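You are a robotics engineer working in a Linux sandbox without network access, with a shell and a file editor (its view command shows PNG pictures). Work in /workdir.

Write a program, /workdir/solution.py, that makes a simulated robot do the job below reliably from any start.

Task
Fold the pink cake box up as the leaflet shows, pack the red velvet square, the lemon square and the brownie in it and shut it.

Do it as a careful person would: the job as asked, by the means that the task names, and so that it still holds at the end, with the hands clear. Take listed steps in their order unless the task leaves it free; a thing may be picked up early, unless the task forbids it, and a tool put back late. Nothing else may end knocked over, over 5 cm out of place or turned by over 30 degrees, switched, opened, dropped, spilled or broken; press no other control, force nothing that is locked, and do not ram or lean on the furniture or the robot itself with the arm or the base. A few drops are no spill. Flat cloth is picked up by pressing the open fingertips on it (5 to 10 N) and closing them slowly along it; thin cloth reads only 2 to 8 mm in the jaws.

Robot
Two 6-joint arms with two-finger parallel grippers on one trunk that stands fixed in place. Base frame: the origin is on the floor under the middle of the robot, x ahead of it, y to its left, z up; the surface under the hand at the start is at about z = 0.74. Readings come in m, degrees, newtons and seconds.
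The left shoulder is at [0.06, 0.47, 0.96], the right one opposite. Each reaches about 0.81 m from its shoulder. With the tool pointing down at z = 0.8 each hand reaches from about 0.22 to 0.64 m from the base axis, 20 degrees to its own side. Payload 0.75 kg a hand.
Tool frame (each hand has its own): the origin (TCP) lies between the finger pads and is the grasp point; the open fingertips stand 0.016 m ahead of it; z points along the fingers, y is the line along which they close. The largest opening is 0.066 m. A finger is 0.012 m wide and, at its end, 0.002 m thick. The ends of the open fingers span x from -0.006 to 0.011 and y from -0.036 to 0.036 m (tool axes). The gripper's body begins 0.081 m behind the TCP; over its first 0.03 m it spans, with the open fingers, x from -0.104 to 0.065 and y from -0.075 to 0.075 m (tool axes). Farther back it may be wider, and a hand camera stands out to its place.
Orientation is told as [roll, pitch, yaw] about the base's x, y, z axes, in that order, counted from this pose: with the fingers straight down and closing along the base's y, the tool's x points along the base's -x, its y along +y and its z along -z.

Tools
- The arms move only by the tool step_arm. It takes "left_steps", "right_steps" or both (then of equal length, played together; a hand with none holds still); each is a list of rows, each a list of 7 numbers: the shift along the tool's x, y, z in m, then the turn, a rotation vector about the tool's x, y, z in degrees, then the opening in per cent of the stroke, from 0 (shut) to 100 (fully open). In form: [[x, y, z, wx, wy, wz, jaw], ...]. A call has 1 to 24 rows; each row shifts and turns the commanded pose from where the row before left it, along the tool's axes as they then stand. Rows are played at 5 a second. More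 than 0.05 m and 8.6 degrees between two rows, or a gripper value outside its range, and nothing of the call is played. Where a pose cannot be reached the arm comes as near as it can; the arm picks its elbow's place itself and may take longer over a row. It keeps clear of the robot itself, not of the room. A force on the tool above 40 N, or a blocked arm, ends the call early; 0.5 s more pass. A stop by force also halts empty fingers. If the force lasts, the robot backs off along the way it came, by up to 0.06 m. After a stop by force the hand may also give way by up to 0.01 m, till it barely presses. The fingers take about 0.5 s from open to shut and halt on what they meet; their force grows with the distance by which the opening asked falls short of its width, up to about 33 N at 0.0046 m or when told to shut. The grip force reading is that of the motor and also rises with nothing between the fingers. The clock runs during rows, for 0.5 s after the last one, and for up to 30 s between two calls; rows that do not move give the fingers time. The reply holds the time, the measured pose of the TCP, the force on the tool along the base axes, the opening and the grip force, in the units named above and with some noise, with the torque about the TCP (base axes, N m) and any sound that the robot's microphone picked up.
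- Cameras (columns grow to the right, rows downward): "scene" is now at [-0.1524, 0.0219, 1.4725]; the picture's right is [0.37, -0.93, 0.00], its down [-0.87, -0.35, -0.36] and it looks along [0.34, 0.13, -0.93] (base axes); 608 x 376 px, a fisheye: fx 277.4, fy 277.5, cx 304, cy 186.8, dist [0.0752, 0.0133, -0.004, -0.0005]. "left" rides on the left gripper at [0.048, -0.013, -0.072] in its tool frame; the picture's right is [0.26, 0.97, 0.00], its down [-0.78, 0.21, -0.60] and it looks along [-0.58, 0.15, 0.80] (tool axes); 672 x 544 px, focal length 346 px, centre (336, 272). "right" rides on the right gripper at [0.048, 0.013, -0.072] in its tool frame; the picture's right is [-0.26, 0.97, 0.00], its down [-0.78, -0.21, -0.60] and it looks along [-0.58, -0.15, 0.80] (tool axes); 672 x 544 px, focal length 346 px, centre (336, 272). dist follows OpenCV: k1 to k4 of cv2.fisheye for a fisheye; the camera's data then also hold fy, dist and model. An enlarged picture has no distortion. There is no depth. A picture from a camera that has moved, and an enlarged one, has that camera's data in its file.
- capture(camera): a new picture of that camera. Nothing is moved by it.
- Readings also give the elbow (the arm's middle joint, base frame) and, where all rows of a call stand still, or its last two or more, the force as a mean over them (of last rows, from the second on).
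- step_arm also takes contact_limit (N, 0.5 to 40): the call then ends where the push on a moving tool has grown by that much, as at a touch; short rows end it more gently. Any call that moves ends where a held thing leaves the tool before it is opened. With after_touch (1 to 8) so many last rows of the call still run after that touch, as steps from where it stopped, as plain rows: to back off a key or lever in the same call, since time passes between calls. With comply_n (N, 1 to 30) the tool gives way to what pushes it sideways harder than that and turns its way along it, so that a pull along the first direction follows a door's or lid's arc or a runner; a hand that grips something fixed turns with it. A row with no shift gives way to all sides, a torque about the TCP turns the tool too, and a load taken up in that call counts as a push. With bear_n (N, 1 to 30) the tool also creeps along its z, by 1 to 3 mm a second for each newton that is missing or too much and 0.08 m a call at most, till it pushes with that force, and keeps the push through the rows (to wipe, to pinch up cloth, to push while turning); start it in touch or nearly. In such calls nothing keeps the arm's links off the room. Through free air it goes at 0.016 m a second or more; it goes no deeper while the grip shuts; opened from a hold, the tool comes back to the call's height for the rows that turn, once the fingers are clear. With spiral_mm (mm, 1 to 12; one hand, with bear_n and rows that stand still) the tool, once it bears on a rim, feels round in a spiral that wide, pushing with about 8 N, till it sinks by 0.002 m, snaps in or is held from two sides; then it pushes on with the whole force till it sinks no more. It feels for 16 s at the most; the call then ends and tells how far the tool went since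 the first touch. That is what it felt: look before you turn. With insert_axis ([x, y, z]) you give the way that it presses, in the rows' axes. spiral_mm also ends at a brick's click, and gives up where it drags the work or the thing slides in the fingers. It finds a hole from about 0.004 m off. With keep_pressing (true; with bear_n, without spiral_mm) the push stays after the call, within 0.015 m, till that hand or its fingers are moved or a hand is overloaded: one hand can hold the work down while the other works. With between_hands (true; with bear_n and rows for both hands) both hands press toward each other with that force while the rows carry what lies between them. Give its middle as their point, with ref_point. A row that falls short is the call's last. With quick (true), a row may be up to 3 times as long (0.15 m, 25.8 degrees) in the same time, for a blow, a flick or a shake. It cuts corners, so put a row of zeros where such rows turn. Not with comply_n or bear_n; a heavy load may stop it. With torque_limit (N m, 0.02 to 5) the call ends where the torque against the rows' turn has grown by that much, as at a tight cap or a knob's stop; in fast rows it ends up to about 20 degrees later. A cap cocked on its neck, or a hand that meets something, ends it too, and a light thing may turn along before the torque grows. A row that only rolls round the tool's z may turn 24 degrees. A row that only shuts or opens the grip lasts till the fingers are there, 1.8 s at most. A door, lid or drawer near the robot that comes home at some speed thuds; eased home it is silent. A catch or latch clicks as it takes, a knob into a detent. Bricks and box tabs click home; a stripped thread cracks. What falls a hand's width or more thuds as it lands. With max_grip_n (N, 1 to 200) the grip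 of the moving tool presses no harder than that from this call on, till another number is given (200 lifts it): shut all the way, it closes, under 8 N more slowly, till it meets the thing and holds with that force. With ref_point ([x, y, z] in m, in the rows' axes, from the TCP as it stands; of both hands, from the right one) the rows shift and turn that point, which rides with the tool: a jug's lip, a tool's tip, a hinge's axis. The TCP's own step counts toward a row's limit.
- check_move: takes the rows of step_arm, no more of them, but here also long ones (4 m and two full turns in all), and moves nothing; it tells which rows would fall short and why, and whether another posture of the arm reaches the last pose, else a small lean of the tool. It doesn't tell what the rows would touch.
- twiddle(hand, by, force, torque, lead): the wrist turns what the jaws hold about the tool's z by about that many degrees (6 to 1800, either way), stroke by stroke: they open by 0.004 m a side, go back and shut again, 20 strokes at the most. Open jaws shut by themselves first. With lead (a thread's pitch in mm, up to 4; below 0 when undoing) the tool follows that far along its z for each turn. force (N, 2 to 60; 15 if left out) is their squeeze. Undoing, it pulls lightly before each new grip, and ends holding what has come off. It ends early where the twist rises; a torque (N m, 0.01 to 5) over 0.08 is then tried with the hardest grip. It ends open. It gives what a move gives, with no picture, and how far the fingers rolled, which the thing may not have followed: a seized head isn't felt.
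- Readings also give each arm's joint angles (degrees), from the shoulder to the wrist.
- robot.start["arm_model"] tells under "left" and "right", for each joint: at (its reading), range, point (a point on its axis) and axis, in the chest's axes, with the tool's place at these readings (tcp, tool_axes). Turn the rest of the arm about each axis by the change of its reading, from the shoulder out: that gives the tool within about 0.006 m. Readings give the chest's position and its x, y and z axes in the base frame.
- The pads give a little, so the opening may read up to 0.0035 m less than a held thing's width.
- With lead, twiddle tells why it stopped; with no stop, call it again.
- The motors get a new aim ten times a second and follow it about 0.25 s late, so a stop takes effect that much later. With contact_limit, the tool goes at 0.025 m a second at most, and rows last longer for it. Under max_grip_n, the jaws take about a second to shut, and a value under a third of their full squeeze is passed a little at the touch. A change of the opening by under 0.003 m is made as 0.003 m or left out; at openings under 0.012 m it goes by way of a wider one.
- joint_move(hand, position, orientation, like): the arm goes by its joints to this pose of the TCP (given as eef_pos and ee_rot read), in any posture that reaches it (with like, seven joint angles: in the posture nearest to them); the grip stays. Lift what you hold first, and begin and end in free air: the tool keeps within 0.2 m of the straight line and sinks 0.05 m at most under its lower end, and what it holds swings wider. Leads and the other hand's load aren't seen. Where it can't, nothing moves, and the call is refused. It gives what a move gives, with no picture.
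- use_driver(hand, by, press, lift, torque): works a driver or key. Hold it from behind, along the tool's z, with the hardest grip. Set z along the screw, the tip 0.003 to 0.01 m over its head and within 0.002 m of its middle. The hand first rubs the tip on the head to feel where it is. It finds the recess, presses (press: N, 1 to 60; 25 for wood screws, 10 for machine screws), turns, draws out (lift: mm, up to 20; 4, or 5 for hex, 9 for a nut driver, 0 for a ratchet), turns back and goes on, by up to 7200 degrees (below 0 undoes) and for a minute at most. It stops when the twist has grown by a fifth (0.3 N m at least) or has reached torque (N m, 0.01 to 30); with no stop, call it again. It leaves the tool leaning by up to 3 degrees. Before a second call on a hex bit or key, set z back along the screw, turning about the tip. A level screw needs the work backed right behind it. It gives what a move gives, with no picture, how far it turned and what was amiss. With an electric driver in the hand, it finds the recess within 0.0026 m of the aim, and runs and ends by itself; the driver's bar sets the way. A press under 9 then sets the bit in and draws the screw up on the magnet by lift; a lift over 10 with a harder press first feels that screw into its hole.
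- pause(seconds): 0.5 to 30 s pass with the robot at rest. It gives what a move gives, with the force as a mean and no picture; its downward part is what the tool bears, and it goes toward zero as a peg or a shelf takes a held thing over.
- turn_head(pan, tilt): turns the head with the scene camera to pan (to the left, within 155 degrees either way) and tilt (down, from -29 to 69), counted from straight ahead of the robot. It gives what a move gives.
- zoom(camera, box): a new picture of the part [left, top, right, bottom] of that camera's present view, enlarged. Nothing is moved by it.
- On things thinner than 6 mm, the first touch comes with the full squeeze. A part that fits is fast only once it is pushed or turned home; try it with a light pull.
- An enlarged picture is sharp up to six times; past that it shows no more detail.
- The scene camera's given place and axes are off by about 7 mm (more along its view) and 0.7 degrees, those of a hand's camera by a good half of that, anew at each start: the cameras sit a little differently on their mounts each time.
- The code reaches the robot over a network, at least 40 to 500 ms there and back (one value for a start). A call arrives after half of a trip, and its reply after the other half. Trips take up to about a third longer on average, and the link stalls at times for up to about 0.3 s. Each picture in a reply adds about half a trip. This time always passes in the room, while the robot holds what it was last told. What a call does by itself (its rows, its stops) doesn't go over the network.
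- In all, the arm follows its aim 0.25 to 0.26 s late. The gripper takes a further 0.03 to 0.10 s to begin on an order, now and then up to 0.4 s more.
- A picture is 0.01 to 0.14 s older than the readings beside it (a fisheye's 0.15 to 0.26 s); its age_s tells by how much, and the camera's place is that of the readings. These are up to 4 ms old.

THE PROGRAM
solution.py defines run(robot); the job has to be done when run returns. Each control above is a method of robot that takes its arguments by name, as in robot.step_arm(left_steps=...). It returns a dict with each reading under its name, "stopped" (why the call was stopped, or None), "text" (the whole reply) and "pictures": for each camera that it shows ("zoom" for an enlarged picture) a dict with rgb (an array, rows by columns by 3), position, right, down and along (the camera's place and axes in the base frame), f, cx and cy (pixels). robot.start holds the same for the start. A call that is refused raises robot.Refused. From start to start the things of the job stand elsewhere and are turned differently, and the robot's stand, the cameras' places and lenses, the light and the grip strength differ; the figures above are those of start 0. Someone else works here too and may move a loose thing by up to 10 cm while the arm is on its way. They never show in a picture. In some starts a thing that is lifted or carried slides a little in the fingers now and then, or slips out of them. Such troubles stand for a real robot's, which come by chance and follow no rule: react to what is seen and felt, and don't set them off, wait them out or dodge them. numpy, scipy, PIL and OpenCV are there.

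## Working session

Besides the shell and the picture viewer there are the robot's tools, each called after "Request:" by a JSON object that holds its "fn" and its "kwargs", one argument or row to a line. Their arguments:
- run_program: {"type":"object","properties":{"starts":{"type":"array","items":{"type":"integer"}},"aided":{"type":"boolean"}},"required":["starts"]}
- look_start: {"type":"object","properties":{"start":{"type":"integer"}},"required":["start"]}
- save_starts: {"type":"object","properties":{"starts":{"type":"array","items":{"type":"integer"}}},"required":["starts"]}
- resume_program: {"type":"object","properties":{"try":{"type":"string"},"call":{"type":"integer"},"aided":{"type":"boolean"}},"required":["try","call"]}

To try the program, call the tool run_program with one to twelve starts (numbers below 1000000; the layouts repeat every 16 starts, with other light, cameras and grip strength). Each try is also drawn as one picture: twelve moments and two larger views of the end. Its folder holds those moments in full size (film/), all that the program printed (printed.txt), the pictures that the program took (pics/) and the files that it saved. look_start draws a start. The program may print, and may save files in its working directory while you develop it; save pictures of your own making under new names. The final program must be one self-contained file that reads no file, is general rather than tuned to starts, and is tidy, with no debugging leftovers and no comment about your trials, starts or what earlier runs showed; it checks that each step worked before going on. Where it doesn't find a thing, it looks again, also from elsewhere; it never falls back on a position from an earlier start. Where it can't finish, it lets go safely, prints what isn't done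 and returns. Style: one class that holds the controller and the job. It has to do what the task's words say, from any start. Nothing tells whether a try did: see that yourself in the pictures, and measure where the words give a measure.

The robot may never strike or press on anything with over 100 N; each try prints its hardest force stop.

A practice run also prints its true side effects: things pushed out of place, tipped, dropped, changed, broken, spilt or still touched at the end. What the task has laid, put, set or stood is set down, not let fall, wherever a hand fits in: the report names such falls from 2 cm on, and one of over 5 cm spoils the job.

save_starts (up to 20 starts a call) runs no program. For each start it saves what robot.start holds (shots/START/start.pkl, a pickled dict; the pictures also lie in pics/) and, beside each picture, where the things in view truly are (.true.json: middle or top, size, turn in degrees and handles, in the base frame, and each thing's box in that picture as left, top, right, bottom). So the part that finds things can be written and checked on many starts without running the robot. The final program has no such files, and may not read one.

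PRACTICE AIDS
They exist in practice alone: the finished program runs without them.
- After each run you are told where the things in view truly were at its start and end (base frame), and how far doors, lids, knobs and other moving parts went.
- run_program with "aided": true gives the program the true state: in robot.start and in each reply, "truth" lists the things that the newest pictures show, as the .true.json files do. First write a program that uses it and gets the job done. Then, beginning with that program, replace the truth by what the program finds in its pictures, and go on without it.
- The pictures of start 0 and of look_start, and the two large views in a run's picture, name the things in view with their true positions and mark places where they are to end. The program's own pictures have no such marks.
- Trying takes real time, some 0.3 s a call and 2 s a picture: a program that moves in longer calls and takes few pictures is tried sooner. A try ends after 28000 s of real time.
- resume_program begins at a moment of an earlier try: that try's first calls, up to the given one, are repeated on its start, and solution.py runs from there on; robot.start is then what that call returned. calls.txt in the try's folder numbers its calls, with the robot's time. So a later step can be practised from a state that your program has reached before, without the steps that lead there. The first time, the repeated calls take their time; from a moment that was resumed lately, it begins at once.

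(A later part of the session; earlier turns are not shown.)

```bash
cd /workdir && cat src/p4_fold.py
```

```text
    # ------------------------------------------------------------------ ways of handling the card

    def expect(self, changes):
        """Note the hinge angles that the next look should find if the step works."""
        self.expected.update(changes)

    def pinch(self, name, at, R, angles, lead=0., force=ZERO, moment=0., jaw=0.):
        """The waypoint that holds a panel at a place of the flat blank, turned ahead of it by `lead`."""
        Q, t = panel_poses({**self.angle, **angles})[name]
        axis = Q @ PANELS[name].axis
        return Way(Q @ [*at, CARD / 2] + t, turn(axis, lead) @ Q @ R, jaw, np.array(force, float), axis * moment)

    def take_hold(self, hands, way, height, grip):
        """Come along the open fingers to the waypoint and pinch there."""
        plans = dict(self.each(hands, way))
        self.fly(hands, lambda hand: drawn_back(plans[hand], 38), height)
        self.go(hands, lambda hand: [plans[hand]], step=10, hold=1)
        self.settle(hands, rounds=2)
        self.set_jaws(hands, 0, 5, max_grip_n=grip)

    def pin_floor(self, hand, u=2, v=52, lean=-16):
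        """Hold the floor down with both fingertips; return the call that takes the hand away again."""
        jaw = 26 if hand in self.locked else STROKE

        def way(z, v=v, force=0):
            R = leaning(lean, 0, x=U + .6 * V * (v > 200))
            return Way(np.array([u - z / 4, v, z]), R, jaw, -force * UP)

        self.fly(hand, way(85, 230), 90)
        self.go(hand, [way(85), way(14)], step=20, hold=1)
        self.settle(hand, 2)
        self.go(hand, [way(3.5), way(3.5, force=16)], step=4, hold=2)
        return lambda: self.go(hand, [way(4), way(20), way(85), way(85, 230)], step=20)

    def carry_box(self, way):
        """Take both hands, each at way(hand, heading of the box), and the box with them to the work place."""
        gap = WORK_PLACE - self.box
        count = int((np.hypot(*gap[:2]) * 1000 + abs(gap[2]) * 140) / 5) + 1
        places = [self.box + gap * (k + 1) / count for k in range(count)]
        self.box = WORK_PLACE.copy()
        self.play({hand: self.line(hand, [self.to_base(hand, way(hand, place[2]), place) for place in places], 25, 8)
                   for hand in BOTH}, 2)
        lag = {hand: self.aim(hand).p - self.reached(hand).p for hand in BOTH}

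        def beyond(hand):
            goal = way(hand, 0)
            return [goal._replace(p=goal.p + [lag[hand][0], (lag[hand][1] - lag[OTHER[hand]][1]) / 2, 0])]

        self.go(BOTH, beyond, step=3, hold=2)

    def straddle(self, hands, edge, out, R, span, press):
        """Set one finger against a panel's edge and let the other bear behind its crease.

        Return the call that rolls hands about the bearing finger. Each of its stages gives the roll, the
        opening (None to squeeze), the moment on the crease, the share of the press and the height.
        """
        hinge = np.cross(out, UP)
        edge = np.array([*edge, 4.9 * abs(R[2, 0])])
        level = -np.degrees(CARD / span)
        bearing = -press * (UP + out / 6)

        def beyond_edge(hand, finger):
            now = self.reached(hand)
            return (now.p - edge) @ out + finger * abs(now.R[:, 1] @ out) * self.opening(hand) / 2

        def nudge(gap, z, roll=-6, share=0.):
            Q = turn(hinge, roll)
            half = Q @ out * span / 2
            return Way(edge + z * UP + out * gap - half, Q @ R, span,
                       bearing * share, np.cross(half, .8 * press * share * UP) / 1000)

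        def rolled(hand, roll, jaw=None, moment=0., share=1., z=0):
            Q = turn(hinge, roll + level)
            half = Q @ out * (jaw or self.opening(hand)) / 2
            return Way(edge + out * heel[hand] + (CARD + z + 2 * sind(roll)) * UP + half, Q @ R, jaw or span - 17,
                       bearing * share, np.cross(half, press * share * UP) / 1000 + moment * hinge)

        def roll(hands, stages, ang=2, **options):
            self.go(hands, lambda hand: [rolled(hand, *stage) for stage in stages], step=10, ang=ang, **options)
            return all(self.opening(hand) > span - 13 for hand in heel)

        self.fly(hands, nudge(6, 7), 85)
        self.settle(hands, .8)
        self.go(hands, [nudge(6, 0), nudge(-3, 0)], step=2, hold=1)
        self.go(hands, lambda hand: [nudge(beyond_edge(hand, 1), 0, level, k) for k in (.2, 1)], ang=2, hold=2)
        heel = {hand: beyond_edge(hand, -1) for hand, _ in self.each(hands, None)}
        return roll

    def prise(self, hands, edge, out, R, span, top, moment):
        """Lift a flat panel by squeezing its edge. That hold is slight, so two hands take a deeper one in turn."""
        roll = self.straddle(hands, edge, out, R, span, 16)
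        holding, at = roll(hands, [(0,)], hold=4, max_grip_n=8), 0
        if hands == BOTH:
            holding = holding and roll(hands, [(7, None, moment / 2)])
            for hand in BOTH:
                holding = holding and roll(hand, [(7, STROKE), (0, STROKE)], hold=1)
                holding = holding and roll(hand, [(0, None, moment / 2)], hold=3)
        while holding and at < top:
            at += 8
            holding = roll(hands, [(at, None, moment * min(1, at / 15), np.interp(at, [16, 40], [1, .5]))],
                           max_grip_n=min(7 + at / 4, 12))
        roll(hands, [(.7 * at, None, 0, .4), (.4 * at, None, 0, .3),
                     (.4 * at, span, 0, 0, 1), (.3 * at, STROKE, 0, 0, 4), (.2 * at, STROKE, 0, 0, 70)], 3)

    # ------------------------------------------------------------------ the leaflet's steps

    def slide_blank(self):
        """Slide the blank to the work place under the fingertips of both hands."""
        spot = (70, 95, 2) if self.angle['back'] < 20 else (0, 142, 2)

        def way(hand, heading=self.box[2], force=8):
            R = expm(-SIDE[hand] * heading * UP) @ leaning(0, 16, x=-U)
            return touching(spot, R, -UP, force=-force * UP)

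        self.fly(BOTH, lambda hand: drawn_back(way(hand), 14), 100)
        self.settle(BOTH, 2)
        self.go(BOTH, lambda hand: [way(hand, force=0), way(hand)], step=4, hold=2)
        self.carry_box(way)
        self.rise(BOTH, 25)

    def shift_box(self):
        """Move the standing box by its side walls."""
        def way(z, jaw):
            return Way(np.array([0, 104.5, z]), leaning(-12, 4, x=-U), jaw)

        self.take_hold(BOTH, way(42, 33), 90, 15)
        self.go(BOTH, [way(45, 0)])
        self.carry_box(lambda *_: way(45, 0))
        self.go(BOTH, [way(42, 0)], hold=1)
        self.let_go(BOTH, 33, 50)

    def prise_front(self):
        self.expect({'front': 21})
        self.prise(BOTH, (-102, 90), -U, leaning(0, 20, y=U), 63, 48, .2)

    def squeeze_front(self):
        """Fold the raised front wall far over by shutting the jaws on it."""
        now = self.angle['front']
        self.expect({'front': 68})
        roll = self.straddle(BOTH, (-44 - 58 * cosd(now), 90), -U, leaning(0, 20, y=U), 58 * cosd(now) + 9, 9)
        roll(BOTH, [(a, 1 + 58 * cosd(now + (90 - now) * k), .2)
                    for a, k in ((6, 0), (14, .15), (22, .35), (28, .55), (32, .75), (36, 1))], hold=3, max_grip_n=20)
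        roll(BOTH, [(24, 6, 0, .6), (12, 20, 0, .4), (4, 40, 0, 0, 2), (0, 50, 0, 0, 70)], 4)

    def prise_wing(self):
        now = self.angle['right wing']
        self.expect({'right wing': now + 8})
        self.prise('right', (151, 97.2 + 47.8 * cosd(now)), V, leaning(-37, 0, y=V), 55, 32, .15)

    def roll_back(self):
        """Take the lid by its right wing and swing it, and the back wall with it, far over the floor."""
        top = 148
        self.expect({'back': 78, 'right wing': 10, 'front': self.angle['front']})

        def way(a, load=1.):
            skew = np.interp(a, [10, 60, 110, 150], [8, 32, 32, 22])
            force = [np.interp(a, [5, 20, 60, 75, 90, 105, 125, 150], f) * load for f in (
                [0, -1.5, -4.5, -4.5, -3.5, -2, -1, 0], [0] * 8, [0, 4, 0, -5, -11, -12, -10, -8])]
            angles = {'back': a, 'lid': np.interp(a, [0, 20, 110, 150], [0, 5, 6, 12]) * load,
                      'left wing': np.interp(a, [10, 30, 60, 90, 150], [53, 42, 28, 12, -30])}
            return self.pinch('left wing', (140, 119), frame((-sind(skew), -cosd(skew), 0), UP), angles, force=force)

        def scoop(u, v, z):
            return touching((u, v, z), leaning(0, 46, y=UP), -UP, 46)

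        unpin = self.pin_floor('left', -2, -10, -20)
        self.fly('right', scoop(150, 156, 5), 70)
        self.settle('right', .8)
        self.go('right', [scoop(150, 149, 3.5), scoop(150, 138, 3.5), scoop(148, 130, 10), scoop(144, 124, 20), scoop(142, 116, 20)], step=3)
        self.go('right', [way(10, 0)], step=3, hold=5, max_grip_n=20)
        self.go('right', [way(a) for a in (15, *range(20, 91, 10))], step=8, ang=4, hold=1)
        unpin()
        self.go('right', [way(a) for a in np.linspace(98, top, 8)], step=8, ang=4, hold=1)
        self.go('right', [way(a, max(.15, (a - 95) / (top - 95))) for a in np.linspace(top - 8, 96, 7)], step=8, ang=4)
        self.let_go('right', STROKE, 80)

    def sweep_ear(self, hand, wall):
        """Sweep an ear inward with the shut fingertips."""
        g, leans = (-1, [6, 6, 10]) if wall == 'front' else (1, [12, 0, -8])
        self.expect({f'{hand} {wall} ear': 70, wall: self.angle[wall]})

        def way(a, r=29, gap=0, force=0.):
            Q, t = panel_poses({wall: self.angle[wall] + 6 * cosd(a) * (gap == 0)})[wall]
            normal = Q @ [0, -sind(a), cosd(a)]
            p = Q @ [62 * g, 105 + r * cosd(a), CARD / 2 + r * sind(a)] + t - normal * (CARD / 2 + gap)
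            R = leaning(np.interp(a, [0, 70, 150], leans), 42, x=-U)
            return touching(p, R, normal * [1, 1, 0], force=normal * force)

        self.fly(hand, way(0, 56, 20), 70)
        self.go(hand, [way(0, 29, 16)], step=10)
        self.go(hand, [way(a, force=2.5 * min(1, a / 15)) for a in range(0, 136, 15)], step=5, hold=1)
        self.go(hand, [way(a) for a in (120, 105, 90, 75)] + [way(65, 29, 8), way(65, 45, 45)], step=8)

    def fold_ears(self, hand):
        unpin = self.pin_floor(OTHER[hand])
        for wall in ('front', 'back'):
            if self.angle[f'{hand} {wall} ear'] < EAR_IN:
                self.sweep_ear(hand, wall)
        unpin()

    def side_edge(self, hand):
        """Where the free edge of a side's inner wall is."""
        return side_point(*(self.angle[f'{hand} {part}'] for part in ('outer', 'top', 'inner')), 54.6)[0]

    def prise_side(self, hand):
        self.expect({hand + ' inner': self.angle[hand + ' inner'] + 9, hand + ' outer': 0})
        self.prise(hand, (-22, self.side_edge(hand)[1]), V, leaning(-16, 0, y=V), 59, 32, .2)

    def lift_side(self, hand):
        """Scoop a side up from below with one finger, so that it stays part way up."""
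        self.expect({hand + ' outer': 31, hand + ' inner': 12})

        def way(v, z, lean=38, force=ZERO):
            return touching((-8, v, z), leaning(6, lean, x=-U), -UP, STROKE, force)

        def swung(a):
            r = np.interp(a, [10, 40], [109, 102])
            return way(108 + r * cosd(a), r * sind(a), np.interp(a, [0, 30, 80], [38, 44, 34]),
                       (0, -2 * sind(a), 2 * cosd(a)))

        unpin = self.pin_floor(OTHER[hand])
        self.fly(hand, way(238, 6), 70)
        self.settle(hand, .7)
        self.go(hand, [way(232, 3), way(224, 3, force=-V), way(222, 8, force=UP - 2 * V),
                       way(218, 18, force=2 * UP - 2 * V)], step=3)
        self.go(hand, [swung(a) for a in range(14, 81, 6)], step=6, hold=1)
        self.go(hand, [way(108 + 102 * cosd(a), 102 * sind(a)) for a in (60, 45, 30)] + [way(250, 70)], step=15)
        unpin()

    def roll_side(self, hand):
        """Stand the outer wall up, roll the inner wall over the ears and squeeze the two together."""
        outer, top, inner = (self.angle[f'{hand} {part}'] for part in ('outer', 'top', 'inner'))
        self.expect({hand + ' outer': 90, hand + ' top': 88, hand + ' inner': 92, 'front': self.angle['front']})

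        def way(outer, top, inner, r, force=3, gap=0, lean=None):
            """One finger on the inner wall; once that has turned over, the other backs the outer wall."""
            p, normal = side_point(outer, top, inner, r, gap)
            bend = outer + top + inner
            if lean is None:
                lean = min(np.interp(bend, [100, 180, 220], [36, 26, 10]) + max(0, 80 - outer) * (bend > 125), 42)
            R = leaning(np.interp(bend, [165, 235], [0, -27]), lean, x=-U)
            outward = np.array([0, sind(outer), -cosd(outer)])
            slack = np.interp(bend, [120, 180, 270], [12, 4, 1.4]) + gap
            rim = (108 * V + 58 * np.cross(U, outward) + slack * outward - p) @ R
            jaw = max(((108 * V - p) @ outward + slack) / (R[:, 1] @ outward), (rim[1] + .1 * rim[2]) * (lean < 0))
            jaw = np.clip(jaw, 0, STROKE) * (bend > 125)
            return Way(p + R[:, 1] * (jaw / 2 + np.interp(bend, [140, 220], [2.2, 0])), R, jaw, normal * force)

        def squeeze(top, inner, lean):
            return way(90, top, inner, 47, 0, 0, lean)._replace(jaw=0)

        if top + inner < 70:
            # A push close to the creases breaks the top one first; else the inner one could take all the bend.
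            stages = [(outer, top, inner, 68, 0, 14), (outer, top, inner, 42, 0, 12), (outer, top, inner, 42, 0, 1),
                      (outer + 10, top + 4, inner + 3, 42, 1), (max(55, outer + 10), 6, 20, 40, 2), (70, 8, 22, 32),
                      (85, 10, 24, 20), (90, 20, 26, 15, 6), (90, 38, 28, 15, 7), (90, 52, 30, 16, 6),
                      (88, 62, 33, 32, 4)]
        else:
            half = (top + inner) / 2
            stages = [(outer, half, half, 46, 0, 14), (outer, half, half, 46, 0, 4),
                      ((outer + 85) / 2, half, half, 47, 1)]
        self.clicked[hand], self.pressed[hand] = False, 0
        unpin = self.pin_floor(OTHER[hand])
        self.fly(hand, way(*stages[0]), 90)
        self.go(hand, [way(*stage) for stage in stages[1:] + [(88, 78, 38, 46)]], step=6, hold=1)
        unpin()
        # With the wrist leaning inward, the closing jaws also lift the tab over the floor.
        self.go(hand, [way(88, 92, 42, 47), way(88, 100, 46, 47, 1, 0, 0), way(90, 102, 54, 47, 0, 0, -13)],
                step=4, ang=3)
        self.go(hand, [squeeze(84, 82, -13)], step=3, hold=5, max_grip_n=200)
        self.go(hand, [squeeze(72, 108, -2)], step=3, ang=2, hold=2)
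        home = squeeze(90, 90, -2)
        self.go(hand, [home._replace(p=home.p - 2 * UP, force=-14 * UP)], step=2, hold=4, max_grip_n=10)
        self.go(hand, [home._replace(jaw=22)], hold=3)
        self.rise(hand, 70)

    def seat_tab(self, hand):
        """Press on a side wall's top until its tab clicks into the slot."""
        def way(z, force=0):
            return Way(np.array([0., 101, z]), leaning(-10, 0, x=V), 0, -force * UP)

        self.expect({hand + ' outer': 90})
        self.pressed[hand] += 1
        self.fly(hand, way(75), 90)
        self.settle(hand)
        self.go(hand, [way(64), way(60, 14)], step=2, hold=3)
        self.go(hand, [way(62), way(90)], step=10)

    def stand_front(self):
        """Bring the front wall upright, where the ears' friction keeps it."""
        now = self.angle['front']
        self.expect({'front': 90})

        def way(a, *load, **jaw):
            return self.pinch('front', (-77, 30), frame((cosd(12), -sind(12), 0), UP), {'front': a}, *load, **jaw)

        self.take_hold('left', way(now, 8, jaw=36), 110, 200)
        self.go('left', [way(now + 5, 5, -5 * UP, .1), way(max(80, now + 5), 7, -10 * UP, .3),
                         way(88, 8, -10 * UP, .35)], step=5, ang=3, hold=2)
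        self.go('left', [way(85, 0, -3 * UP)])
        self.let_go('left', 20, 50)

    def fold_flap(self):
        """Bend the tuck flap over with both hands; it is left springy, which later holds the lid shut."""
        now, top, rest = self.angle['flap'], 118, 65
        self.expect({'flap': 61, 'back': self.angle['back']})

        def way(a, load=0., jaw=0):
            return self.pinch('flap', (218, 70), frame((-cosd(70), -sind(70), 0), UP), {'flap': a},
                              6 * load, (-1, 0, -4) if load else ZERO, .18 * load, jaw)

        self.take_hold(BOTH, way(now, jaw=40), 150, 30)
        self.go(BOTH, [way(a, min(1, (a - now) / 20)) for a in np.linspace(now + 6, top, 15)], step=8, ang=4, hold=1)
        self.go(BOTH, [way(rest + k * (top - rest), k) for k in (.75, .5, .25, .01)], step=8, ang=4)
        self.let_go(BOTH, 15, 60)

    def fold_wings(self):
        """Bend both wings past square, one after the other, while the other hand steadies the lid."""
        top, rest = 104, 56
        self.expect({'left wing': 54, 'right wing': 54, 'back': self.angle['back']})

        def way(a, load=0., jaw=0):
            return self.pinch('left wing', (146, 126), frame((-cosd(44), -sind(44), 0), -UP), {'left wing': a},
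                              5 * load, (-1, 0, -3) if load else ZERO, .15 * load, jaw)

        self.take_hold(BOTH, lambda hand: way(self.angle[hand + ' wing'], jaw=40), 130, 25)
        self.go(BOTH, lambda hand: [way(a, 1) for a in np.linspace(self.angle[hand + ' wing'], rest, 5)[1:]],
                step=8, ang=4, hold=1)
        for hand in BOTH:
            self.go(hand, [way(a, 1) for a in np.linspace(rest + 8, top, 5)], step=8, ang=4, hold=1)
            self.go(hand, [way(rest + k * (top - rest), k) for k in (.75, .5, .25, .01)], step=8, ang=4)
        self.let_go(BOTH, 15, 60)

    def tuck_wings(self):
        """Fold the wings flat on the lid, so that they stay square to it, and raise the lid by them."""
        R = frame((-sind(14), -cosd(14), 0), UP)
        self.expect({'left wing': 100, 'right wing': 100, 'lid': 6})

        def way(a, gap=0., push=0., **angles):
            normal = np.array([0, -sind(a), cosd(a)])
            p = np.array([149, 97.2 + 36 * cosd(a), CARD / 2 + 36 * sind(a)]) - normal * (CARD / 2 + gap)
            jaw = np.clip(p[2] - np.interp(a, [100, 125, 165], [-8, -4, 0]), 0, STROKE)
            Q, t = panel_poses({**self.angle, **angles})['lid']
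            return Way(Q @ (p - UP * jaw / 2) + t, Q @ R, jaw, Q @ (normal * [1, 1, 0]) * push)

        def beside(v, height, jaw):
            Q, t = panel_poses({'back': 89, 'lid': 2})['lid']
            return Way(Q @ [149, v, height] + t, Q @ R, jaw)

        now = {hand: self.angle[hand + ' wing'] for hand in BOTH}
        self.fly(BOTH, lambda hand: drawn_back(way(now[hand], 1), 25), 130)
        self.go(BOTH, lambda hand: [drawn_back(way(now[hand], 1), 3)], step=8)
        self.settle(BOTH, rounds=2)
        self.go(BOTH, lambda hand: [way(a, 0, 3.5 * min(1, (a - now[hand]) / 30))
                                    for a in np.linspace(now[hand] + 8, 160, 11)], step=6, hold=1, max_grip_n=200)
        self.set_jaws(BOTH, 0, 5)
        back = self.angle['back']
        self.go(BOTH, [way(172, back=back + k * (90 - back), lid=lid)._replace(jaw=0, force=-U - 6 * UP)
                       for k, lid in ((.3, 8), (.65, 12), (1, 11), (.95, 2))], step=8, hold=1)
        self.angle['back'] = 90
        self.go(BOTH, [beside(63, 10, 26), beside(68, 25, STROKE)], step=4, hold=2)
        self.go(BOTH, [beside(135, 25, STROKE)], step=15)

    def shut_lid(self):
        """Straddle the lid's front crease, curl the flap in and steer it down behind the front wall."""
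        flap, start = self.angle['flap'], self.angle['back'] + self.angle['lid'] - 90
        self.expect({'lid': 85, 'flap': 95})

        def along(a):
            return np.array([-sind(a), 0, cosd(a)])

        def on_lid(lid, r, gap):
            return np.array([44, 68, 59.4]) + (84.2 - r) * along(lid) + gap * along(lid - 90)

        def way(outer, inner, force):
            du, _, dz = inner - outer
            R = turn(V, -np.degrees(np.arctan2(dz, du))) @ leaning(0, 29, y=U)
            return Way((outer + inner) / 2 - 4.9 * R[:, 0], R, np.hypot(du, dz), -force * UP)

        def steer(lid, flap, r_flap, r_lid, force, gap=CARD / 2):
            """One finger on the flap and one on the lid, each that far from the crease between them."""
            outer = on_lid(lid, 0, 0) + r_flap * along(lid + flap) + gap * along(lid + flap - 90)
            return way(outer, on_lid(lid, r_lid, gap), force)

        def push(lid, r, force, gap=CARD / 2):
            return way(on_lid(lid, r, gap) - 64 * U, on_lid(lid, r, gap), force)

        self.fly(BOTH, steer(start, flap, 32, -3, 0, 13), 190)
        self.settle(BOTH, rounds=2)
        # The wide straddle keeps the two fingers' pushes in balance, so that the light box doesn't slide.
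        self.go(BOTH, [steer(*stage) for stage in (
            (start, flap + 10, 32, 2, 1), (start + 3, 88, 35, 16, 2), (start + 7, 105, 38, 28, 3),
            (start + 12, 119, 40, 40, 3), (28, 119, 41, 50, 4), (38, 119, 41, 57, 5), (45, 119, 41, 57, 5),
            (51, 119, 39, 57, 5), (57, 117, 35, 53, 5), (67, 104, 24, 46, 4))], step=5, hold=1, max_grip_n=200)
        self.go(BOTH, [push(69, 44, 4), push(80, 42, 6), push(90, 40, 9)], step=4, hold=2)
        self.go(BOTH, [push(90, 40, 0), push(90, 40, 0, 15), push(90, 40, 0, 60)], step=6)

    def press_lid(self):
        def way(z, force=0):
            return touching((-26, 55, z), leaning(0, 16, x=-U), -UP, 0, -force * UP)

        self.expect({'lid': 90})
        self.fly(BOTH, way(95), 115)
        self.settle(BOTH, rounds=2)
        self.go(BOTH, [way(72), way(58, 5), way(57, 9)], step=3, hold=3)
        self.go(BOTH, [way(60, 1), way(70), way(100)], step=5)
```

```bash
cd /workdir && cat src/p5_cakes.py; cat b.sh; cat d2/hook.py 2>/dev/null | head -150; ls d2
```

```text
    # ------------------------------------------------------------------ seeing the cakes

    def table_view(self):
        """The head camera's picture of the whole table, and its camera."""
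        view = self.head_view(np.array([.42, 0, TABLE]), 150, 90)
        return self.head_camera(view), blur(view.rgb, 1)

    def box_place(self, u, v):
        """The pose of something that stands square in the box."""
        origin, axes = self.box_frame()
        return np.r_[(origin + axes @ [u, v, 0] / 1000)[:2], self.box[2]]

    def in_box(self, pose):
        """Where a square stands in the box frame, and by how many degrees it is turned from square."""
        origin, axes = self.box_frame()
        u, v = (pose - origin)[:2] @ axes[:2, :2] * 1000
        return u, v, (np.degrees(pose[2] - self.box[2]) + 45) % 90 - 45

    def floor_under(self, pose):
        """The height of what a cake stands on: the card or the table."""
        panel = panel_at(np.array(self.in_box(pose)))
        return CARD * (panel == 0 or panel > 0 and not self.locked)

    def spot_cakes(self, cam, rgb):
        """Note the poses of those cakes that a picture shows."""
        radius = np.hypot(*np.mgrid[-56:57:4, -56:57:4])
        core, ring = radius < 20, (radius > 42) & (radius < 55)
        for name, cake in CAKES.items():
            cells = table_grid(4, cake.height)
            alike = likeness(sample(rgb, project(cam, cells)), table_colour(cam, rgb) * cake.colour, cake.spread)
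            _, score, _, (col, row) = cv2.minMaxLoc(cv2.filter2D(alike, -1, core / core.sum() - 2 * ring / ring.sum()))
            guess = cells[row, col] * [1, 1, 0]
            if score > .36 and np.linalg.norm((self.cakes.get(name, guess) - guess)[:2]) < .13:
                pose = fit_cake(cake, cam, rgb, guess, self.floor_under(guess))
                if pose is not None:
                    self.cakes[name] = pose

    def find_cakes(self):
        """Look for the cakes whose place isn't known: with the head, then from above each side of the table."""
        if len(self.cakes) < len(CAKES):
            self.spot_cakes(*self.table_view())
        for hand in BOTH:
            for u in (-20, 130):
                if len(self.cakes) < len(CAKES):
                    self.fly(hand, Way(np.array([u, 300., 170]), leaning(-10, 0, x=-U), STROKE), 170, WORK_PLACE)
                    view = self.hand_view(hand)
                    self.spot_cakes(self.hand_camera(view), blur(view.rgb, 1))
                    self.spot_cakes(*self.table_view())
                    self.rest(hand)
        for name in CAKES:
            if name not in self.cakes:
                raise Trouble(f'the {name} was not found')

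    def leeway(self, cells):
        """For cells 4 mm apart: the distance (mm) from where the card or a hand comes low during the folding."""
        u, v = np.moveaxis((cells - WORK_PLACE)[..., :2] * 1000, -1, 0)
        swept = (np.abs(u - 20) < 110) & (np.abs(v) < 290) | (np.abs(u - 140) < 35) & (v < 0) & (v > -262)
        for share in np.linspace(0, 1, 5):
            origin, axes = self.box_frame(self.box + share * (WORK_PLACE - self.box))
            swept |= panel_at((cells - origin) @ axes * 1000) >= 0
        return 4 * cv2.distanceTransform(np.uint8(~swept), cv2.DIST_L2, 5)

    def cake_in_the_way(self):
        cells = table_grid(4)
        leeway = self.leeway(cells)
        for name, pose in self.cakes.items():
            if leeway.flat[np.linalg.norm((cells - pose)[..., :2], axis=-1).argmin()] < 40:
                return name

    def free_spot(self, hand, name):
        """The nearest place on the bare table where a cake is out of the way and can be taken again."""
        cam, rgb = self.table_view()
        cells = table_grid(4)
        bare = likeness(sample(rgb, project(cam, cells)), table_colour(cam, rgb), (.3, .08, .07)) > .12
        for other, pose in self.cakes.items():
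            for z in (0, CAKES[other].height):
                at_z = cells + (cam.p - cells) * z / 1000 / (cam.p[2] - TABLE)
                bare |= np.linalg.norm((at_z - pose)[..., :2], axis=-1) < .038
        allowed = (4 * cv2.distanceTransform(np.uint8(bare), cv2.DIST_L2, 5) > 34) & (self.leeway(cells) > 45)
        allowed &= (np.abs(SIDE[hand] * cells[..., 1] - .29) < .09) & (np.abs(cells[..., 0] - .48) < .15)
        for other, pose in self.cakes.items():
            allowed &= (np.abs(cells - pose)[..., :2] > (.062, .084)).any(-1) | (other == name)
        if not allowed.any():
            raise Trouble(f'there is no free place for the {name}')
        spots = cells[allowed][:, :2]
        return np.r_[spots[np.linalg.norm(spots - self.cakes[name][:2], axis=1).argmin()], SIDE[hand] * .1]

    # ------------------------------------------------------------------ handling the cakes

    @staticmethod
    def cake_way(name, z, jaw):
        """The waypoint, in a cake's own frame, that holds it z mm above the table."""
        return Way(UP * (CAKES[name].height - 14 + z), leaning(-12, 0, x=U), jaw)

    def go_over(self, hand, name, stops, jaw=0., step=12, hold=1):
        """Take the hand through stops, each of them a pose of the cake and its height above the table."""
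        ways = [self.to_base(hand, self.cake_way(name, z, jaw), pose) for pose, z in stops]
        self.play({hand: self.line(hand, ways, step, 5)}, hold)

    def best_grip(self, hand, name, pose):
        """The cake's pose, turned by so many quarters that the gripper has room and the wrist turns little."""
        origin, axes = self.box_frame()
        R, t = map(np.array, zip(*panel_poses(self.angle).values()))
        card = np.einsum('nij,nj->ni', R[CUTS.panel], CUTS.p) + t[CUTS.panel]
        things = np.vstack([PLATFORM_EDGE, origin + card[card[:, 2] > 8] @ axes.T / 1000] + [
            cake_outline(place, CAKES[other].height) for other, place in self.cakes.items()])
        x, y, yaw = pose
        grips = []
        for twist in SIDE[hand] * yaw % (np.pi / 2) + np.pi / 2 * np.arange(-1, 3):
            pose = np.array([x, y, SIDE[hand] * twist])
            low, high = (self.to_base(hand, self.cake_way(name, z, 0), pose) for z in (0, 85))
            try:
                roll = self.posture(hand, high.p, high.R)[5]
            except Trouble:
                continue
            if abs(roll - twist + 2.5) < 1:
                points = ((things - low.p) @ low.R * 1000)[:, None]
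                room = np.linalg.norm(points - np.clip(points, GRIPPER[:, 0], GRIPPER[:, 1]), axis=-1).min()
                grips.append((min(room, 20) - 3 * abs(twist), *pose))
        if not grips:
            raise Trouble(f'the {name} is out of reach')
        return np.array(max(grips)[1:])

    def pick_cake(self, hand, name):
        """Hover over a cake until the hand's camera shows it between the fingers, and grip it lightly."""
        pose, jaw = self.best_grip(hand, name, self.cakes.pop(name)), 60
        floor = self.floor_under(pose)
        self.fly(hand, self.cake_way(name, floor + 28, jaw), 110, pose)
        for _ in range(4):
            self.settle(hand)
            view = self.hand_view(hand)
            before, pose = pose, fit_cake(CAKES[name], self.hand_camera(view), blur(view.rgb, 1), pose, floor)
            if pose is None:
                break
            self.go_over(hand, name, [(pose, floor + 28), (pose, floor + 20)], jaw)
            if (np.abs(pose - before) < (.006, .006, .1)).all():
                self.settle(hand)
                self.go_over(hand, name, [(pose, floor)], jaw, 5)
                self.settle(hand, rounds=2)
                self.set_jaws(hand, 0, 9, max_grip_n=3.5)
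                if abs(self.opening(hand) - 44) < 6:
                    return pose
                break
        raise Trouble(f'the {name} was not between the fingers')

    def carry_cake(self, hand, name, legs, floor):
        """Carry the held cake along the legs, checking that it is still there, and set it down at their end."""
        pose = legs[-1][-1][0]
        self.carrying = True
        try:
            for stops in legs:
                self.go_over(hand, name, stops)
                self.settle(hand, rounds=2)
                if self.opening(hand) < 38:
                    raise Trouble(f'the {name} slipped out')
            self.go_over(hand, name, [(pose, floor)], step=3, hold=2)
        finally:
            self.carrying = False
        self.set_jaws(hand, 52, 4)
        self.cakes[name] = pose

    def hand_for(self, name):
        return 'left' if self.in_box(self.cakes[name])[1] > 0 else 'right'

    def park_cake(self, name):
        """Set a cake aside."""
        hand = self.hand_for(name)
        spot = self.free_spot(hand, name)
        pose = self.pick_cake(hand, name)
        self.carry_cake(hand, name, [[(pose, 38), ((pose + spot) / 2, 38), (spot, 38)], [(spot, 8)]], 0)
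        self.go_over(hand, name, [(spot, 30)], 52, 6)

    def way_in(self, v):
        """Stops that lead down into the box in front of the overhanging flap."""
        return [(self.box_place(u, v), z) for u, z in ((-10, 85), (-9, 45), (4, 10))]

    def outer_cakes(self):
        """How far to the left the left and the right cake stand in the box."""
        return [self.in_box(self.cakes[name])[1] for name, cake in CAKES.items() if cake.slot]

    def pack_cake(self, name):
        """Put a cake in its slot; the outer slots are as far out as the fingers have room."""
        hand = self.hand_for(name)
        slot = CAKES[name].slot
        stops = self.way_in(47 * slot if slot else np.mean(self.outer_cakes()))
        pose = self.pick_cake(hand, name)
        beside = self.box_place(-10, self.in_box(pose)[1])
        self.carry_cake(hand, name, [[(pose, 85), ((pose + beside) / 2, 85), (beside, 85), stops[0]], stops[1:]], CARD)
        self.go_over(hand, name, [(stops[2][0], 22)] + stops[1::-1], 52, 6)

    def spread_cakes(self):
        """Open the jaws between the outer cakes, to make room for the middle one."""
        stops, name = self.way_in(0), 'lemon square'
        self.fly('right', self.cake_way(name, 85, 0), 100, stops[0][0])
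        self.settle('right')
        self.go_over('right', name, stops[1:] + [(stops[2][0], CARD)], step=8)
        self.settle('right')
        here = self.aim('right')
        self.go('right', [here._replace(jaw=jaw) for jaw in (20, *range(28, 59, 5), 58, 58, 58, 45, 30)],
                hold=1, max_grip_n=200)
        self.go_over('right', name, stops[1::-1], 30)

#!/bin/bash
# b.sh 'python lines of run(robot)': dev build; no argument: clean build
cd /workdir; cat src/p*.py > clean.py; python3 -m py_compile clean.py || exit 1
if [ -z "$1" ]; then cp clean.py solution.py; else (cat clean.py d2/hook.py; [ -f d2/extra.py ] && cat d2/extra.py; echo "def run(robot):"; echo "$1" | sed 's/^/    /') > solution.py; python3 -m py_compile solution.py; fi

# ======================================================================= dev hook
import pickle, time, glob, os
np.set_printoptions(precision=1,suppress=True,linewidth=200)
MOCK=False; LAG=[]
def short(n):
    w=n.replace('pink cake box','').split()
    if not w: return 'base'
    if w[0] in BOTH: return w[0]+' '+{'front':'front ear','back':'back ear','lid':'wing','outer':'outer','wall':'top','inner':'inner'}[w[1]]
    return {'tuck':'flap'}.get(w[0],w[0])
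def abbr(n): return n.replace('left ','L').replace('right ','R').replace('front ear','fe').replace('back ear','be').replace('outer','o').replace('inner','i').replace('top','t').replace('wing','w').replace('front','F').replace('back','B').replace('flap','fl')
def parts(truth): return {short(t['name']):t for t in truth or [] if t['name'].startswith('pink') and 'inside' not in t['name']}
def true_angles(T):
    A={n:t['now'] for n,t in T.items() if 'now' in t}
    if 'base' not in T: return A
    y=np.radians(T['base']['yaw']+90)
    def el(k,sg):
        X=[np.array(T[g+k]['axis'])*m*sg for g,m in(('left ',1),('right ',-1)) if g+k in T]
        if X: x=np.mean(X,0); return (np.degrees(np.arctan2(x[2],sg*(x[0]*np.cos(y)+x[1]*np.sin(y))))+60)%360-60
    for n,a in(('back',el('back ear',1)),('front',el('front ear',-1))):
        if n not in A and a is not None: A[n]=a
    a=el('wing',1)
    if 'lid' not in A and a is not None and 'back' in A: A['lid']=a-A['back']
    return A
def true_box(T):
    A=panel_poses(true_angles(T)); M=[[0,0]]; X=[T['base']['centre'][:2]]
    for n,t in T.items():
        par=PANELS[n].parent
        if 'pivot' in t and (par=='base' or n.endswith('ear')):
            p=PANELS[n].pivot.copy()
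            if n.endswith('ear'): p[0]=73.25*np.sign(PANELS[n].shape[0][0])
            M.append((A[par][0]@p+A[par][1])[:2]/1000); X.append(t['pivot'][:2])
    M=np.array(M)@[1,1j]; X=np.array(X)@[1,1j]; a=np.angle(((X-X.mean())*(M-M.mean()).conj()).sum()) if len(M)>2 else np.radians(T['base']['yaw']+90); c=X.mean()-M.mean()*np.exp(1j*a)
    return np.array([c.real,c.imag,a])
class Spy:
    def __init__(c,r,n=0): c.r=r; c.n=n; c.start=r.start; c.Refused=r.Refused; c.truth=r.start.get('truth'); c.log=[]; c.note=''
    def __getattr__(c,k):
        def f(**kw):
            c.n+=1; r=getattr(c.r,k)(**kw)
            if r.get('pictures'): c.truth=r.get('truth'); c.pic=list(r['pictures'].values())[0]
            if r.get('heard'): c.note+=' <%s>'%r['heard'][:20]
            if r.get('stopped'): c.note+=' STOP#%d(%s)'%(c.n,'lost' if 'left the tool' in r['stopped'] else 'force '+r['stopped'][:90])
            if k=='step_arm': c.log.append((c.n,{x:r[x] for x in r if x.endswith(('force','opening','eef_pos'))}))
            return r
        return f
class Dev(CakeBoxJob):
    off=None; prev={}; tag=''; shown=False; tries=0
    def play(s,paths,hold=0,**kw):
        super().play(paths,hold,**kw)
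        if MOCK or s.reply['stopped']: return
        for h in paths:
            a=s.arm[h]; q=a.q+(a.lead[1]*(1+a.sense)+a.lead[-1]*(1-a.sense))/2-s.sag(h,a.q); fr=sys._getframe(1).f_code.co_name
            if not a.load.any() and (fr in('fly','settle','survey')): LAG.append((h,fr,q,s.joints(h),a.q,a.sense.copy(),s.nominal(h,s.joints(h)),s.reply[h+'_ft_force']))
    def keep(s,name,**kw): pickle.dump(dict(pic=s.robot.pic,truth=s.robot.truth,**kw),open('%s%03d.pk'%(name,s.robot.n),'wb'))
    def state(s): return {k:v for k,v in vars(s).items() if k not in('robot','reply') and not callable(v)}
    def mark(s):
        if not MOCK: pickle.dump(plain(dict(s.state(),calls=s.robot.n)),open('s%03d.pkl'%s.robot.n,'wb'))
    def track(s,view):
        t=time.process_time(); before=plain(dict(box=s.box,angle=s.angle,expected=s.expected,head=s.head,locked=s.locked)); x,m=super().track(view); s.keep('v',before=before,tag=s.tag)
        A=dict(zip(HINGES,x[3:])); T=parts(s.robot.truth); TA=true_angles(T); pose='%d,%d,%.0f'%(*((x[:2]-WORK_PLACE[:2])*1e3).round(),np.degrees(x[2]))
        if 'base' in T:
            d=x[:3]-true_box(T)
            if s.off is None: s.off=d; pose+=' off%s'%(d*[1e3,1e3,57.3])
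            e=(d-s.off)*[1e3,1e3,57.3]
            if np.abs(e*[1,1,3]).max()>2: pose+=' ERR%s'%e
            if T['base']['tilt']>1: pose+=' TILT%d'%T['base']['tilt']
        show=[n for n in HINGES if n in s.expected and abs(A[n]-s.angle[n])>2 or abs(TA.get(n,A[n])-s.prev.get(n,0))>5]
        print('#%d'%s.robot.n,s.tag+s.robot.note,'|',' '.join('%s%d'%(abbr(n),round(A[n]))+('' if n not in TA and not T else '?' if n not in TA else '(%d)'%round(TA[n]) if abs(TA[n]-A[n])>3 else '') for n in show),'|',pose,'m%.0f'%(m*1e3) if m>.004 else '')
        if 'cake' in s.tag and 'base' in T:
            b=true_box(T); out=[]
            for t in s.robot.truth:
                if t['name'] in CAKES and (t['name'][0]==s.tag[-1] or s.tag[0]=='s' or t['name'][0]=='r'==s.tag[-1]):
                    z=(complex(*t['centre'][:2])-complex(*b[:2]))*np.exp(-1j*b[2])*1e3; mine=s.cakes.get(t['name']); keep=s.box; s.box=x[:3]
                    out.append('%s %d,%d,%d'%(t['name'][:3],round(z.real),round(z.imag),(t['yaw']-np.degrees(b[2])+45)%90-45)+(' TILT%d'%t['tilt'] if t['tilt']>2 else '')+(' (%.0f,%.0f,%.0f)'%s.in_box(mine) if mine is not None else ' (?)')); s.box=keep
            print('    ',' | '.join(out))
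        s.prev=dict(s.prev,**{n:TA.get(n,A[n]) for n in show}); s.robot.note=''; return x,m
    def spot_cakes(s,cam,rgb):
        super().spot_cakes(cam,rgb)
        if sys._getframe(1).f_code.co_name!='view_with_cakes': s.keep('c',cam=plain(cam))
    def hand_view(s,hand):
        v=super().hand_view(hand)
        if sys._getframe(1).f_code.co_name in('pick_cake','side_view'): s.keep('h',cam=plain(s.hand_camera(v)),tag=s.tag)
        return v
    def measure_lid(s,view):
        super().measure_lid(view); print('     side view: lid %.0f flap %.0f'%(s.angle['lid'],s.angle['flap']),'(%s)'%true_angles(parts(s.robot.truth)).get('lid'))
    def attempt(s,action,*a):
        s.tag=action.__name__+''.join(' '+str(x)[0] for x in a); s.tries+=1
        if s.tries>getattr(s,'limit',99): raise Trouble('dev limit')
        super().attempt(action,*a); s.mark()
    def peek(s,tag='',at=(0,0,40),half=64):
        if MOCK: return
        o,R=s.box_frame(); s.head_view(o+R@np.array(at)/1000,half); T=parts(s.robot.truth); TA=true_angles(T); P=getattr(s,'pk',s.prev)
        s.pk=dict(P,**{n:a for n,a in TA.items() if abs(a-P.get(n,0))>1.5}); pose=''
        if 'base' in T: pose='d%d,%d,%d t%d'%(*((true_box(T)+s.off-s.box)*[1e3,1e3,57.3]).round(),T['base']['tilt'])
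        print('  ',tag,s.robot.note,'|',*['%s%d'%(abbr(n),round(a)) for n,a in TA.items() if abs(a-P.get(n,0))>1.5],'|',pose,*[h[0]+'%d,%d,%d'%tuple((s.to_box(h,s.joints(h)).p-s.aim(h).p).round())+' F%d,%d,%d'%tuple(s.reply[h+'_ft_force'])+' o%.0f'%s.opening(h) for h in BOTH if s.aim(h).p[1]<330]); s.robot.note=''
    def watch(s,name,pieces=1,**view):
        """peek after every go() of that primitive"""
        f=getattr(s,name); plain_go=s.go
        def go(hands,ways,*a,**kw):
            n=1 if callable(ways) or len(ways)<5 else min(pieces,len(ways))
            for k in range(n):
                plain_go(hands,ways if n==1 else ways[len(ways)*k//n:len(ways)*(k+1)//n],*a,**kw); s.peek('L%d.%d'%(sys._getframe(1).f_lineno,k),**view)
        def g(*a):
            s.go=go
            try: return f(*a)
            finally: del s.go
        g.__name__=name; setattr(s,name,g)
import sys,builtins
SEQ=[]; QUIET=False
def print(*a):
    builtins.print(*a,file=open('log.txt','a'))
    if not QUIET: builtins.print(*a)
    else:
        t=' '.join(map(str,a))
        if t[0]=='#': w=t.split('|')[0].split(); SEQ.append(''.join(x[:2] for x in w[1].split('_'))+''.join(x[0].upper() for x in w[2:3] if x[0] in 'lrb')+'!'*('STOP' in t and 'force' in t)+'*'*('click' in t) if len(w)>1 else 'b')
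        elif t.startswith(('NOT','end')): builtins.print(' '.join(SEQ),t); SEQ.clear()
        elif t[0]!=' ' or 'side view' in t or 'TILT' in t: SEQ.append('['+t.strip()[:70]+']')
def plain(x):
    if isinstance(x,Camera): return ('CAM',*x)
    if isinstance(x,SimpleNamespace): return SimpleNamespace(**plain(vars(x)))
    if isinstance(x,dict): return {k:plain(v) for k,v in x.items()}
    if type(x) in(tuple,list): return type(x)(plain(v) for v in x)
    return x
def unplain(x):
    if type(x)==tuple and len(x)==5 and isinstance(x[0],str) and x[0]=='CAM': return Camera(*x[1:])
    if isinstance(x,SimpleNamespace): return SimpleNamespace(**unplain(vars(x)))
    if isinstance(x,dict): return {k:unplain(v) for k,v in x.items()}
    if type(x) in(tuple,list): return type(x)(unplain(v) for v in x)
    return x
def begin(robot,resume=None):
    s=Dev(Spy(robot))
    if resume:
        run_,n=resume.split('/'); S=unplain(pickle.load(open(glob.glob('/workdir/runs/%s/s%03d.pkl'%(run_+'_*'*('_' not in run_),int(n)))[0],'rb'))); s.robot.n=S.pop('calls'); S.pop('limit',0); vars(s).update(S); s.tries=0
    return s
def play(s,first=None,last=None):
    steps=s.steps(); names=[f.__name__ for f in steps]; t=time.time()
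    try:
        for f in steps[names.index(first) if first else 0:names.index(last)+1 if last else None]: f(); s.mark()
    except Trouble as e: print('NOT DONE:',e,s.robot.note)
    finally: print('end #%d sim %ds real %ds cpu %ds'%(s.robot.n,s.reply['time'],time.time()-t,time.process_time())); pickle.dump(s.robot.log,open('log.pk','wb')); pickle.dump(LAG,open('lag.pk','wb'))
ck.py
ck2.py
col.py
ed.py
hook.py
lagfit.py
lg.py
mock.py
rt.py
sv.py
vis0.py
```

```bash
cd /workdir && for s in 3 9 12; do echo == $s; cat runs/092_start$s/log.txt | cut -c1-220; done; echo; head -30 runs/092_start8/log.txt | cut -c1-200; ls runs/092_start12 | head -80 | tr '\n' ' '
```

```text
== 3
#47  |  | -18,-26,14 off[1.9 1.2 0.4] 
park_cake: the lemon square was not between the fingers
#57 park_cake l |  | -18,-26,14 
     lem 248,184,-32 (244,184,-32)
#77 park_cake r |  | -18,-26,14 
     red 309,188,-9 (307,189,-8)
#85 slide_blank |  | -6,-7,5 
#110 prise_front STOP#105(lost) | F18? | 13,-5,5 
#121 squeeze_front | F65? | 26,-5,4 
#130 slide_blank |  | 2,1,1 ERR[0.5 0.5 0.7] 
#145 prise_wing | Rw5? | -1,13,2 
#159 prise_wing | Rw12? | -3,20,1 
#168 slide_blank |  | -1,3,0 
roll_back: a path is out of reach
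#181 roll_back |  | -1,6,1 
roll_back: a path is out of reach
#195 roll_back |  | 2,6,2 
roll_back: a path is out of reach
#211 roll_back |  | 4,3,2 
roll_back: a path is out of reach
#227 roll_back |  | 4,6,3 
roll_back: a path is out of reach
#243 roll_back |  | 4,11,4 ERR[0.4 0.5 0.7] 
#250 slide_blank |  | 1,1,1 
roll_back: a path is out of reach
#266 roll_back |  | 1,3,2 
roll_back: a path is out of reach
#282 roll_back |  | 1,7,3 
NOT DONE: the back wall is not up 
end #282 sim 595s real 518s cpu 27s
== 9
#53  |  | -28,2,20 off[-0.4  2.   0.3] 
#83 park_cake l |  | -28,2,20 
     lem 125,310,-14 (125,310,-15)
#105 park_cake b |  | -28,2,20 
     bro -125,-314,-26 (-126,-313,-26)
#123 park_cake r |  | -28,2,20 
     red 198,283,-15 (200,282,-15)
#134 slide_blank |  | -2,-2,4 
#155 prise_front | F25 | 9,0,3 
#166 squeeze_front | F65 | 26,2,2 
#176 slide_blank |  | 3,-1,0 
#188 prise_wing | Rw6? | 3,12,-1 
#201 prise_wing | Rw13? | 2,22,-2 
#210 slide_blank |  | 1,1,-0 
roll_back: a path is out of reach
#227 roll_back |  | 1,3,0 
roll_back: a path is out of reach
#238 roll_back |  | 1,4,0 
roll_back: a path is out of reach
#254 roll_back |  | 6,-2,0 
roll_back: a path is out of reach
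#268 roll_back |  | 9,-4,1 ERR[ 1.2  0.8 -0.7] 
roll_back: a path is out of reach
#287 roll_back |  | 11,-4,1 
roll_back: a path is out of reach
#302 roll_back |  | 15,-12,1 
#310 slide_blank |  | 0,-1,0 
roll_back: a path is out of reach
#326 roll_back |  | 3,-3,0 
NOT DONE: the back wall is not up 
end #326 sim 631s real 540s cpu 24s
== 12
#51  |  | -44,-60,39 off[ 3.9  3.1 -0.1] 
#76 park_cake l |  | -44,-60,39 
     lem 373,114,-33 (370,112,-33)
#92 park_cake b |  | -44,-60,39 
     bro -168,-219,-44 (-169,-218,-45)
#111 park_cake r |  | -44,-60,39 
     red 398,51,-33 (398,50,-32)
#119 slide_blank |  | -10,-10,7 
#127 slide_blank |  | -1,-3,2 
#149 prise_front | F26? | 10,-2,2 
#160 squeeze_front | F65? | 22,0,3 
#168 slide_blank |  | 0,0,2 
#183 prise_wing | Rw5? | -1,18,3 
#194 slide_blank |  | 0,2,-0 
#209 prise_wing | Rw13? | -1,14,0 
#217 slide_blank |  | 0,1,0 
#236 roll_back | B81? Lbe-7? Rbe-9? Rw9? | -23,3,11 ERR[ 1.1 -0.8 -0.7] 
#246 slide_blank |  | 0,-1,1 
#263 fold_ears l | F57? B72? Lfe76? Lbe68? | 0,-1,1 
#278 fold_ears r | B67? Rfe69? Rbe66? Rw18? | 0,0,1 
#293 prise_side r | Ri11 | 0,14,1 
#308 lift_side r | Ro35? | 0,14,1 
#323 roll_side r <click> | Rfe74? Rbe76? Ro88? Rt90? Ri92? | 1,16,-1 
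#337 prise_side l | Li10 | 1,-4,-1 ERR[-0.1  0.3 -1. ] 
#355 lift_side l | Li17 Rbe81? | 2,-5,-2 ERR[-0.5 -0.5 -0.7] 
#369 lift_side l | Lo29? | 4,-6,-2 
#388 roll_side l STOP#379(lost) | F60(57) Lfe65(89) Lbe60(89) Lo100(90) Lt81? Li86(124) Rbe99? Rw43? Ro102? | 99,17,0 ERR[ 160.2 -255.7   10.8] TILT50 m802
#389 roll_side l | F59 Lo91 Lt70? Li74(124) Rbe83? Rw31? Ro87? | 43,228,34 ERR[105.2 -44.9  44.5] TILT50 m183
NOT DONE: the box does not look as it should 
end #389 sim 893s real 821s cpu 36s

#44  |  | 39,-28,11 off[-3.6  6.6  1.1] 
#65 park_cake l |  | 39,-28,11 
     lem 180,229,-5 (179,225,-6)
#85 park_cake r |  | 39,-28,11 
     red 243,234,-5 (245,231,-5)
#93 slide_blank |  | 4,-4,3 
#115 prise_front | F24? | 11,-5,6 
#123 slide_blank |  | 2,-1,2 
#134 squeeze_front | F64? | 12,1,3 
#149 prise_wing | Rw4? | 13,18,2 ERR[ 0.9 -0.6 -0.8] 
#157 slide_blank |  | 0,2,1 
#172 prise_wing | Rw13? | 1,14,1 
#181 slide_blank |  | 0,4,-0 
roll_back: a path is out of reach
#198 roll_back |  | 4,-1,0 ERR[ 1.2  0.  -0.9] 
roll_back: a path is out of reach
#213 roll_back | F60? | 6,-12,-0 
#224 slide_blank |  | 1,-2,-1 
roll_back: a path is out of reach
#242 roll_back |  | 7,-11,-1 
#263 roll_back | B82? Lbe-10? Rbe-10? Rw6? | -15,-12,9 
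#272 slide_blank |  | -1,2,0 ERR[ 1.2 -1.5 -0.8] 
#288 fold_ears l | F56? B70? Lfe75? Lbe66? Lw17? | -1,1,-0 
#304 fold_ears r | Rfe69? Rbe70? | -1,2,-0 
#315 prise_side r | Ri9 | 0,21,-0 
#326 slide_blank | Lw23? | 0,0,-0 
#341 lift_side r | Ro33? Ri14 | 1,0,0 
#357 roll_side r <click> | Rfe76? Rbe78? Ro89? Rt93? Ri97? | 0,-1,-1 
#370 prise_side l | Li11(8) | 0,-19,-1 ERR[ 1.  -0.2 -0.9] 
#385 lift_side l | Lo34? Li17(12) | 1,-19,-1 ERR[ 1.8 -0.1 -1. ] 
c052.pk calls.txt film film.png h057.pk h080.pk h096.pk lag.pk log.pk log.txt pics printed.txt s051.pkl s076.pkl s092.pkl s111.pkl s119.pkl s127.pkl s149.pkl s160.pkl s168.pkl s183.pkl s194.pkl s209.pkl s217.pkl s236.pkl s246.pkl s263.pkl s278.pkl s293.pkl s308.pkl s323.pkl s337.pkl s355.pkl s369.pkl solution.py v051.pk v076.pk v092.pk v111.pk v119.pk v127.pk v149.pk v160.pk v168.pk v183.pk v194.pk v209.pk v217.pk v236.pk v246.pk v263.pk v278.pk v293.pk v308.pk v323.pk v337.pk v355.pk v369.pk v388.pk v389.pk 
```

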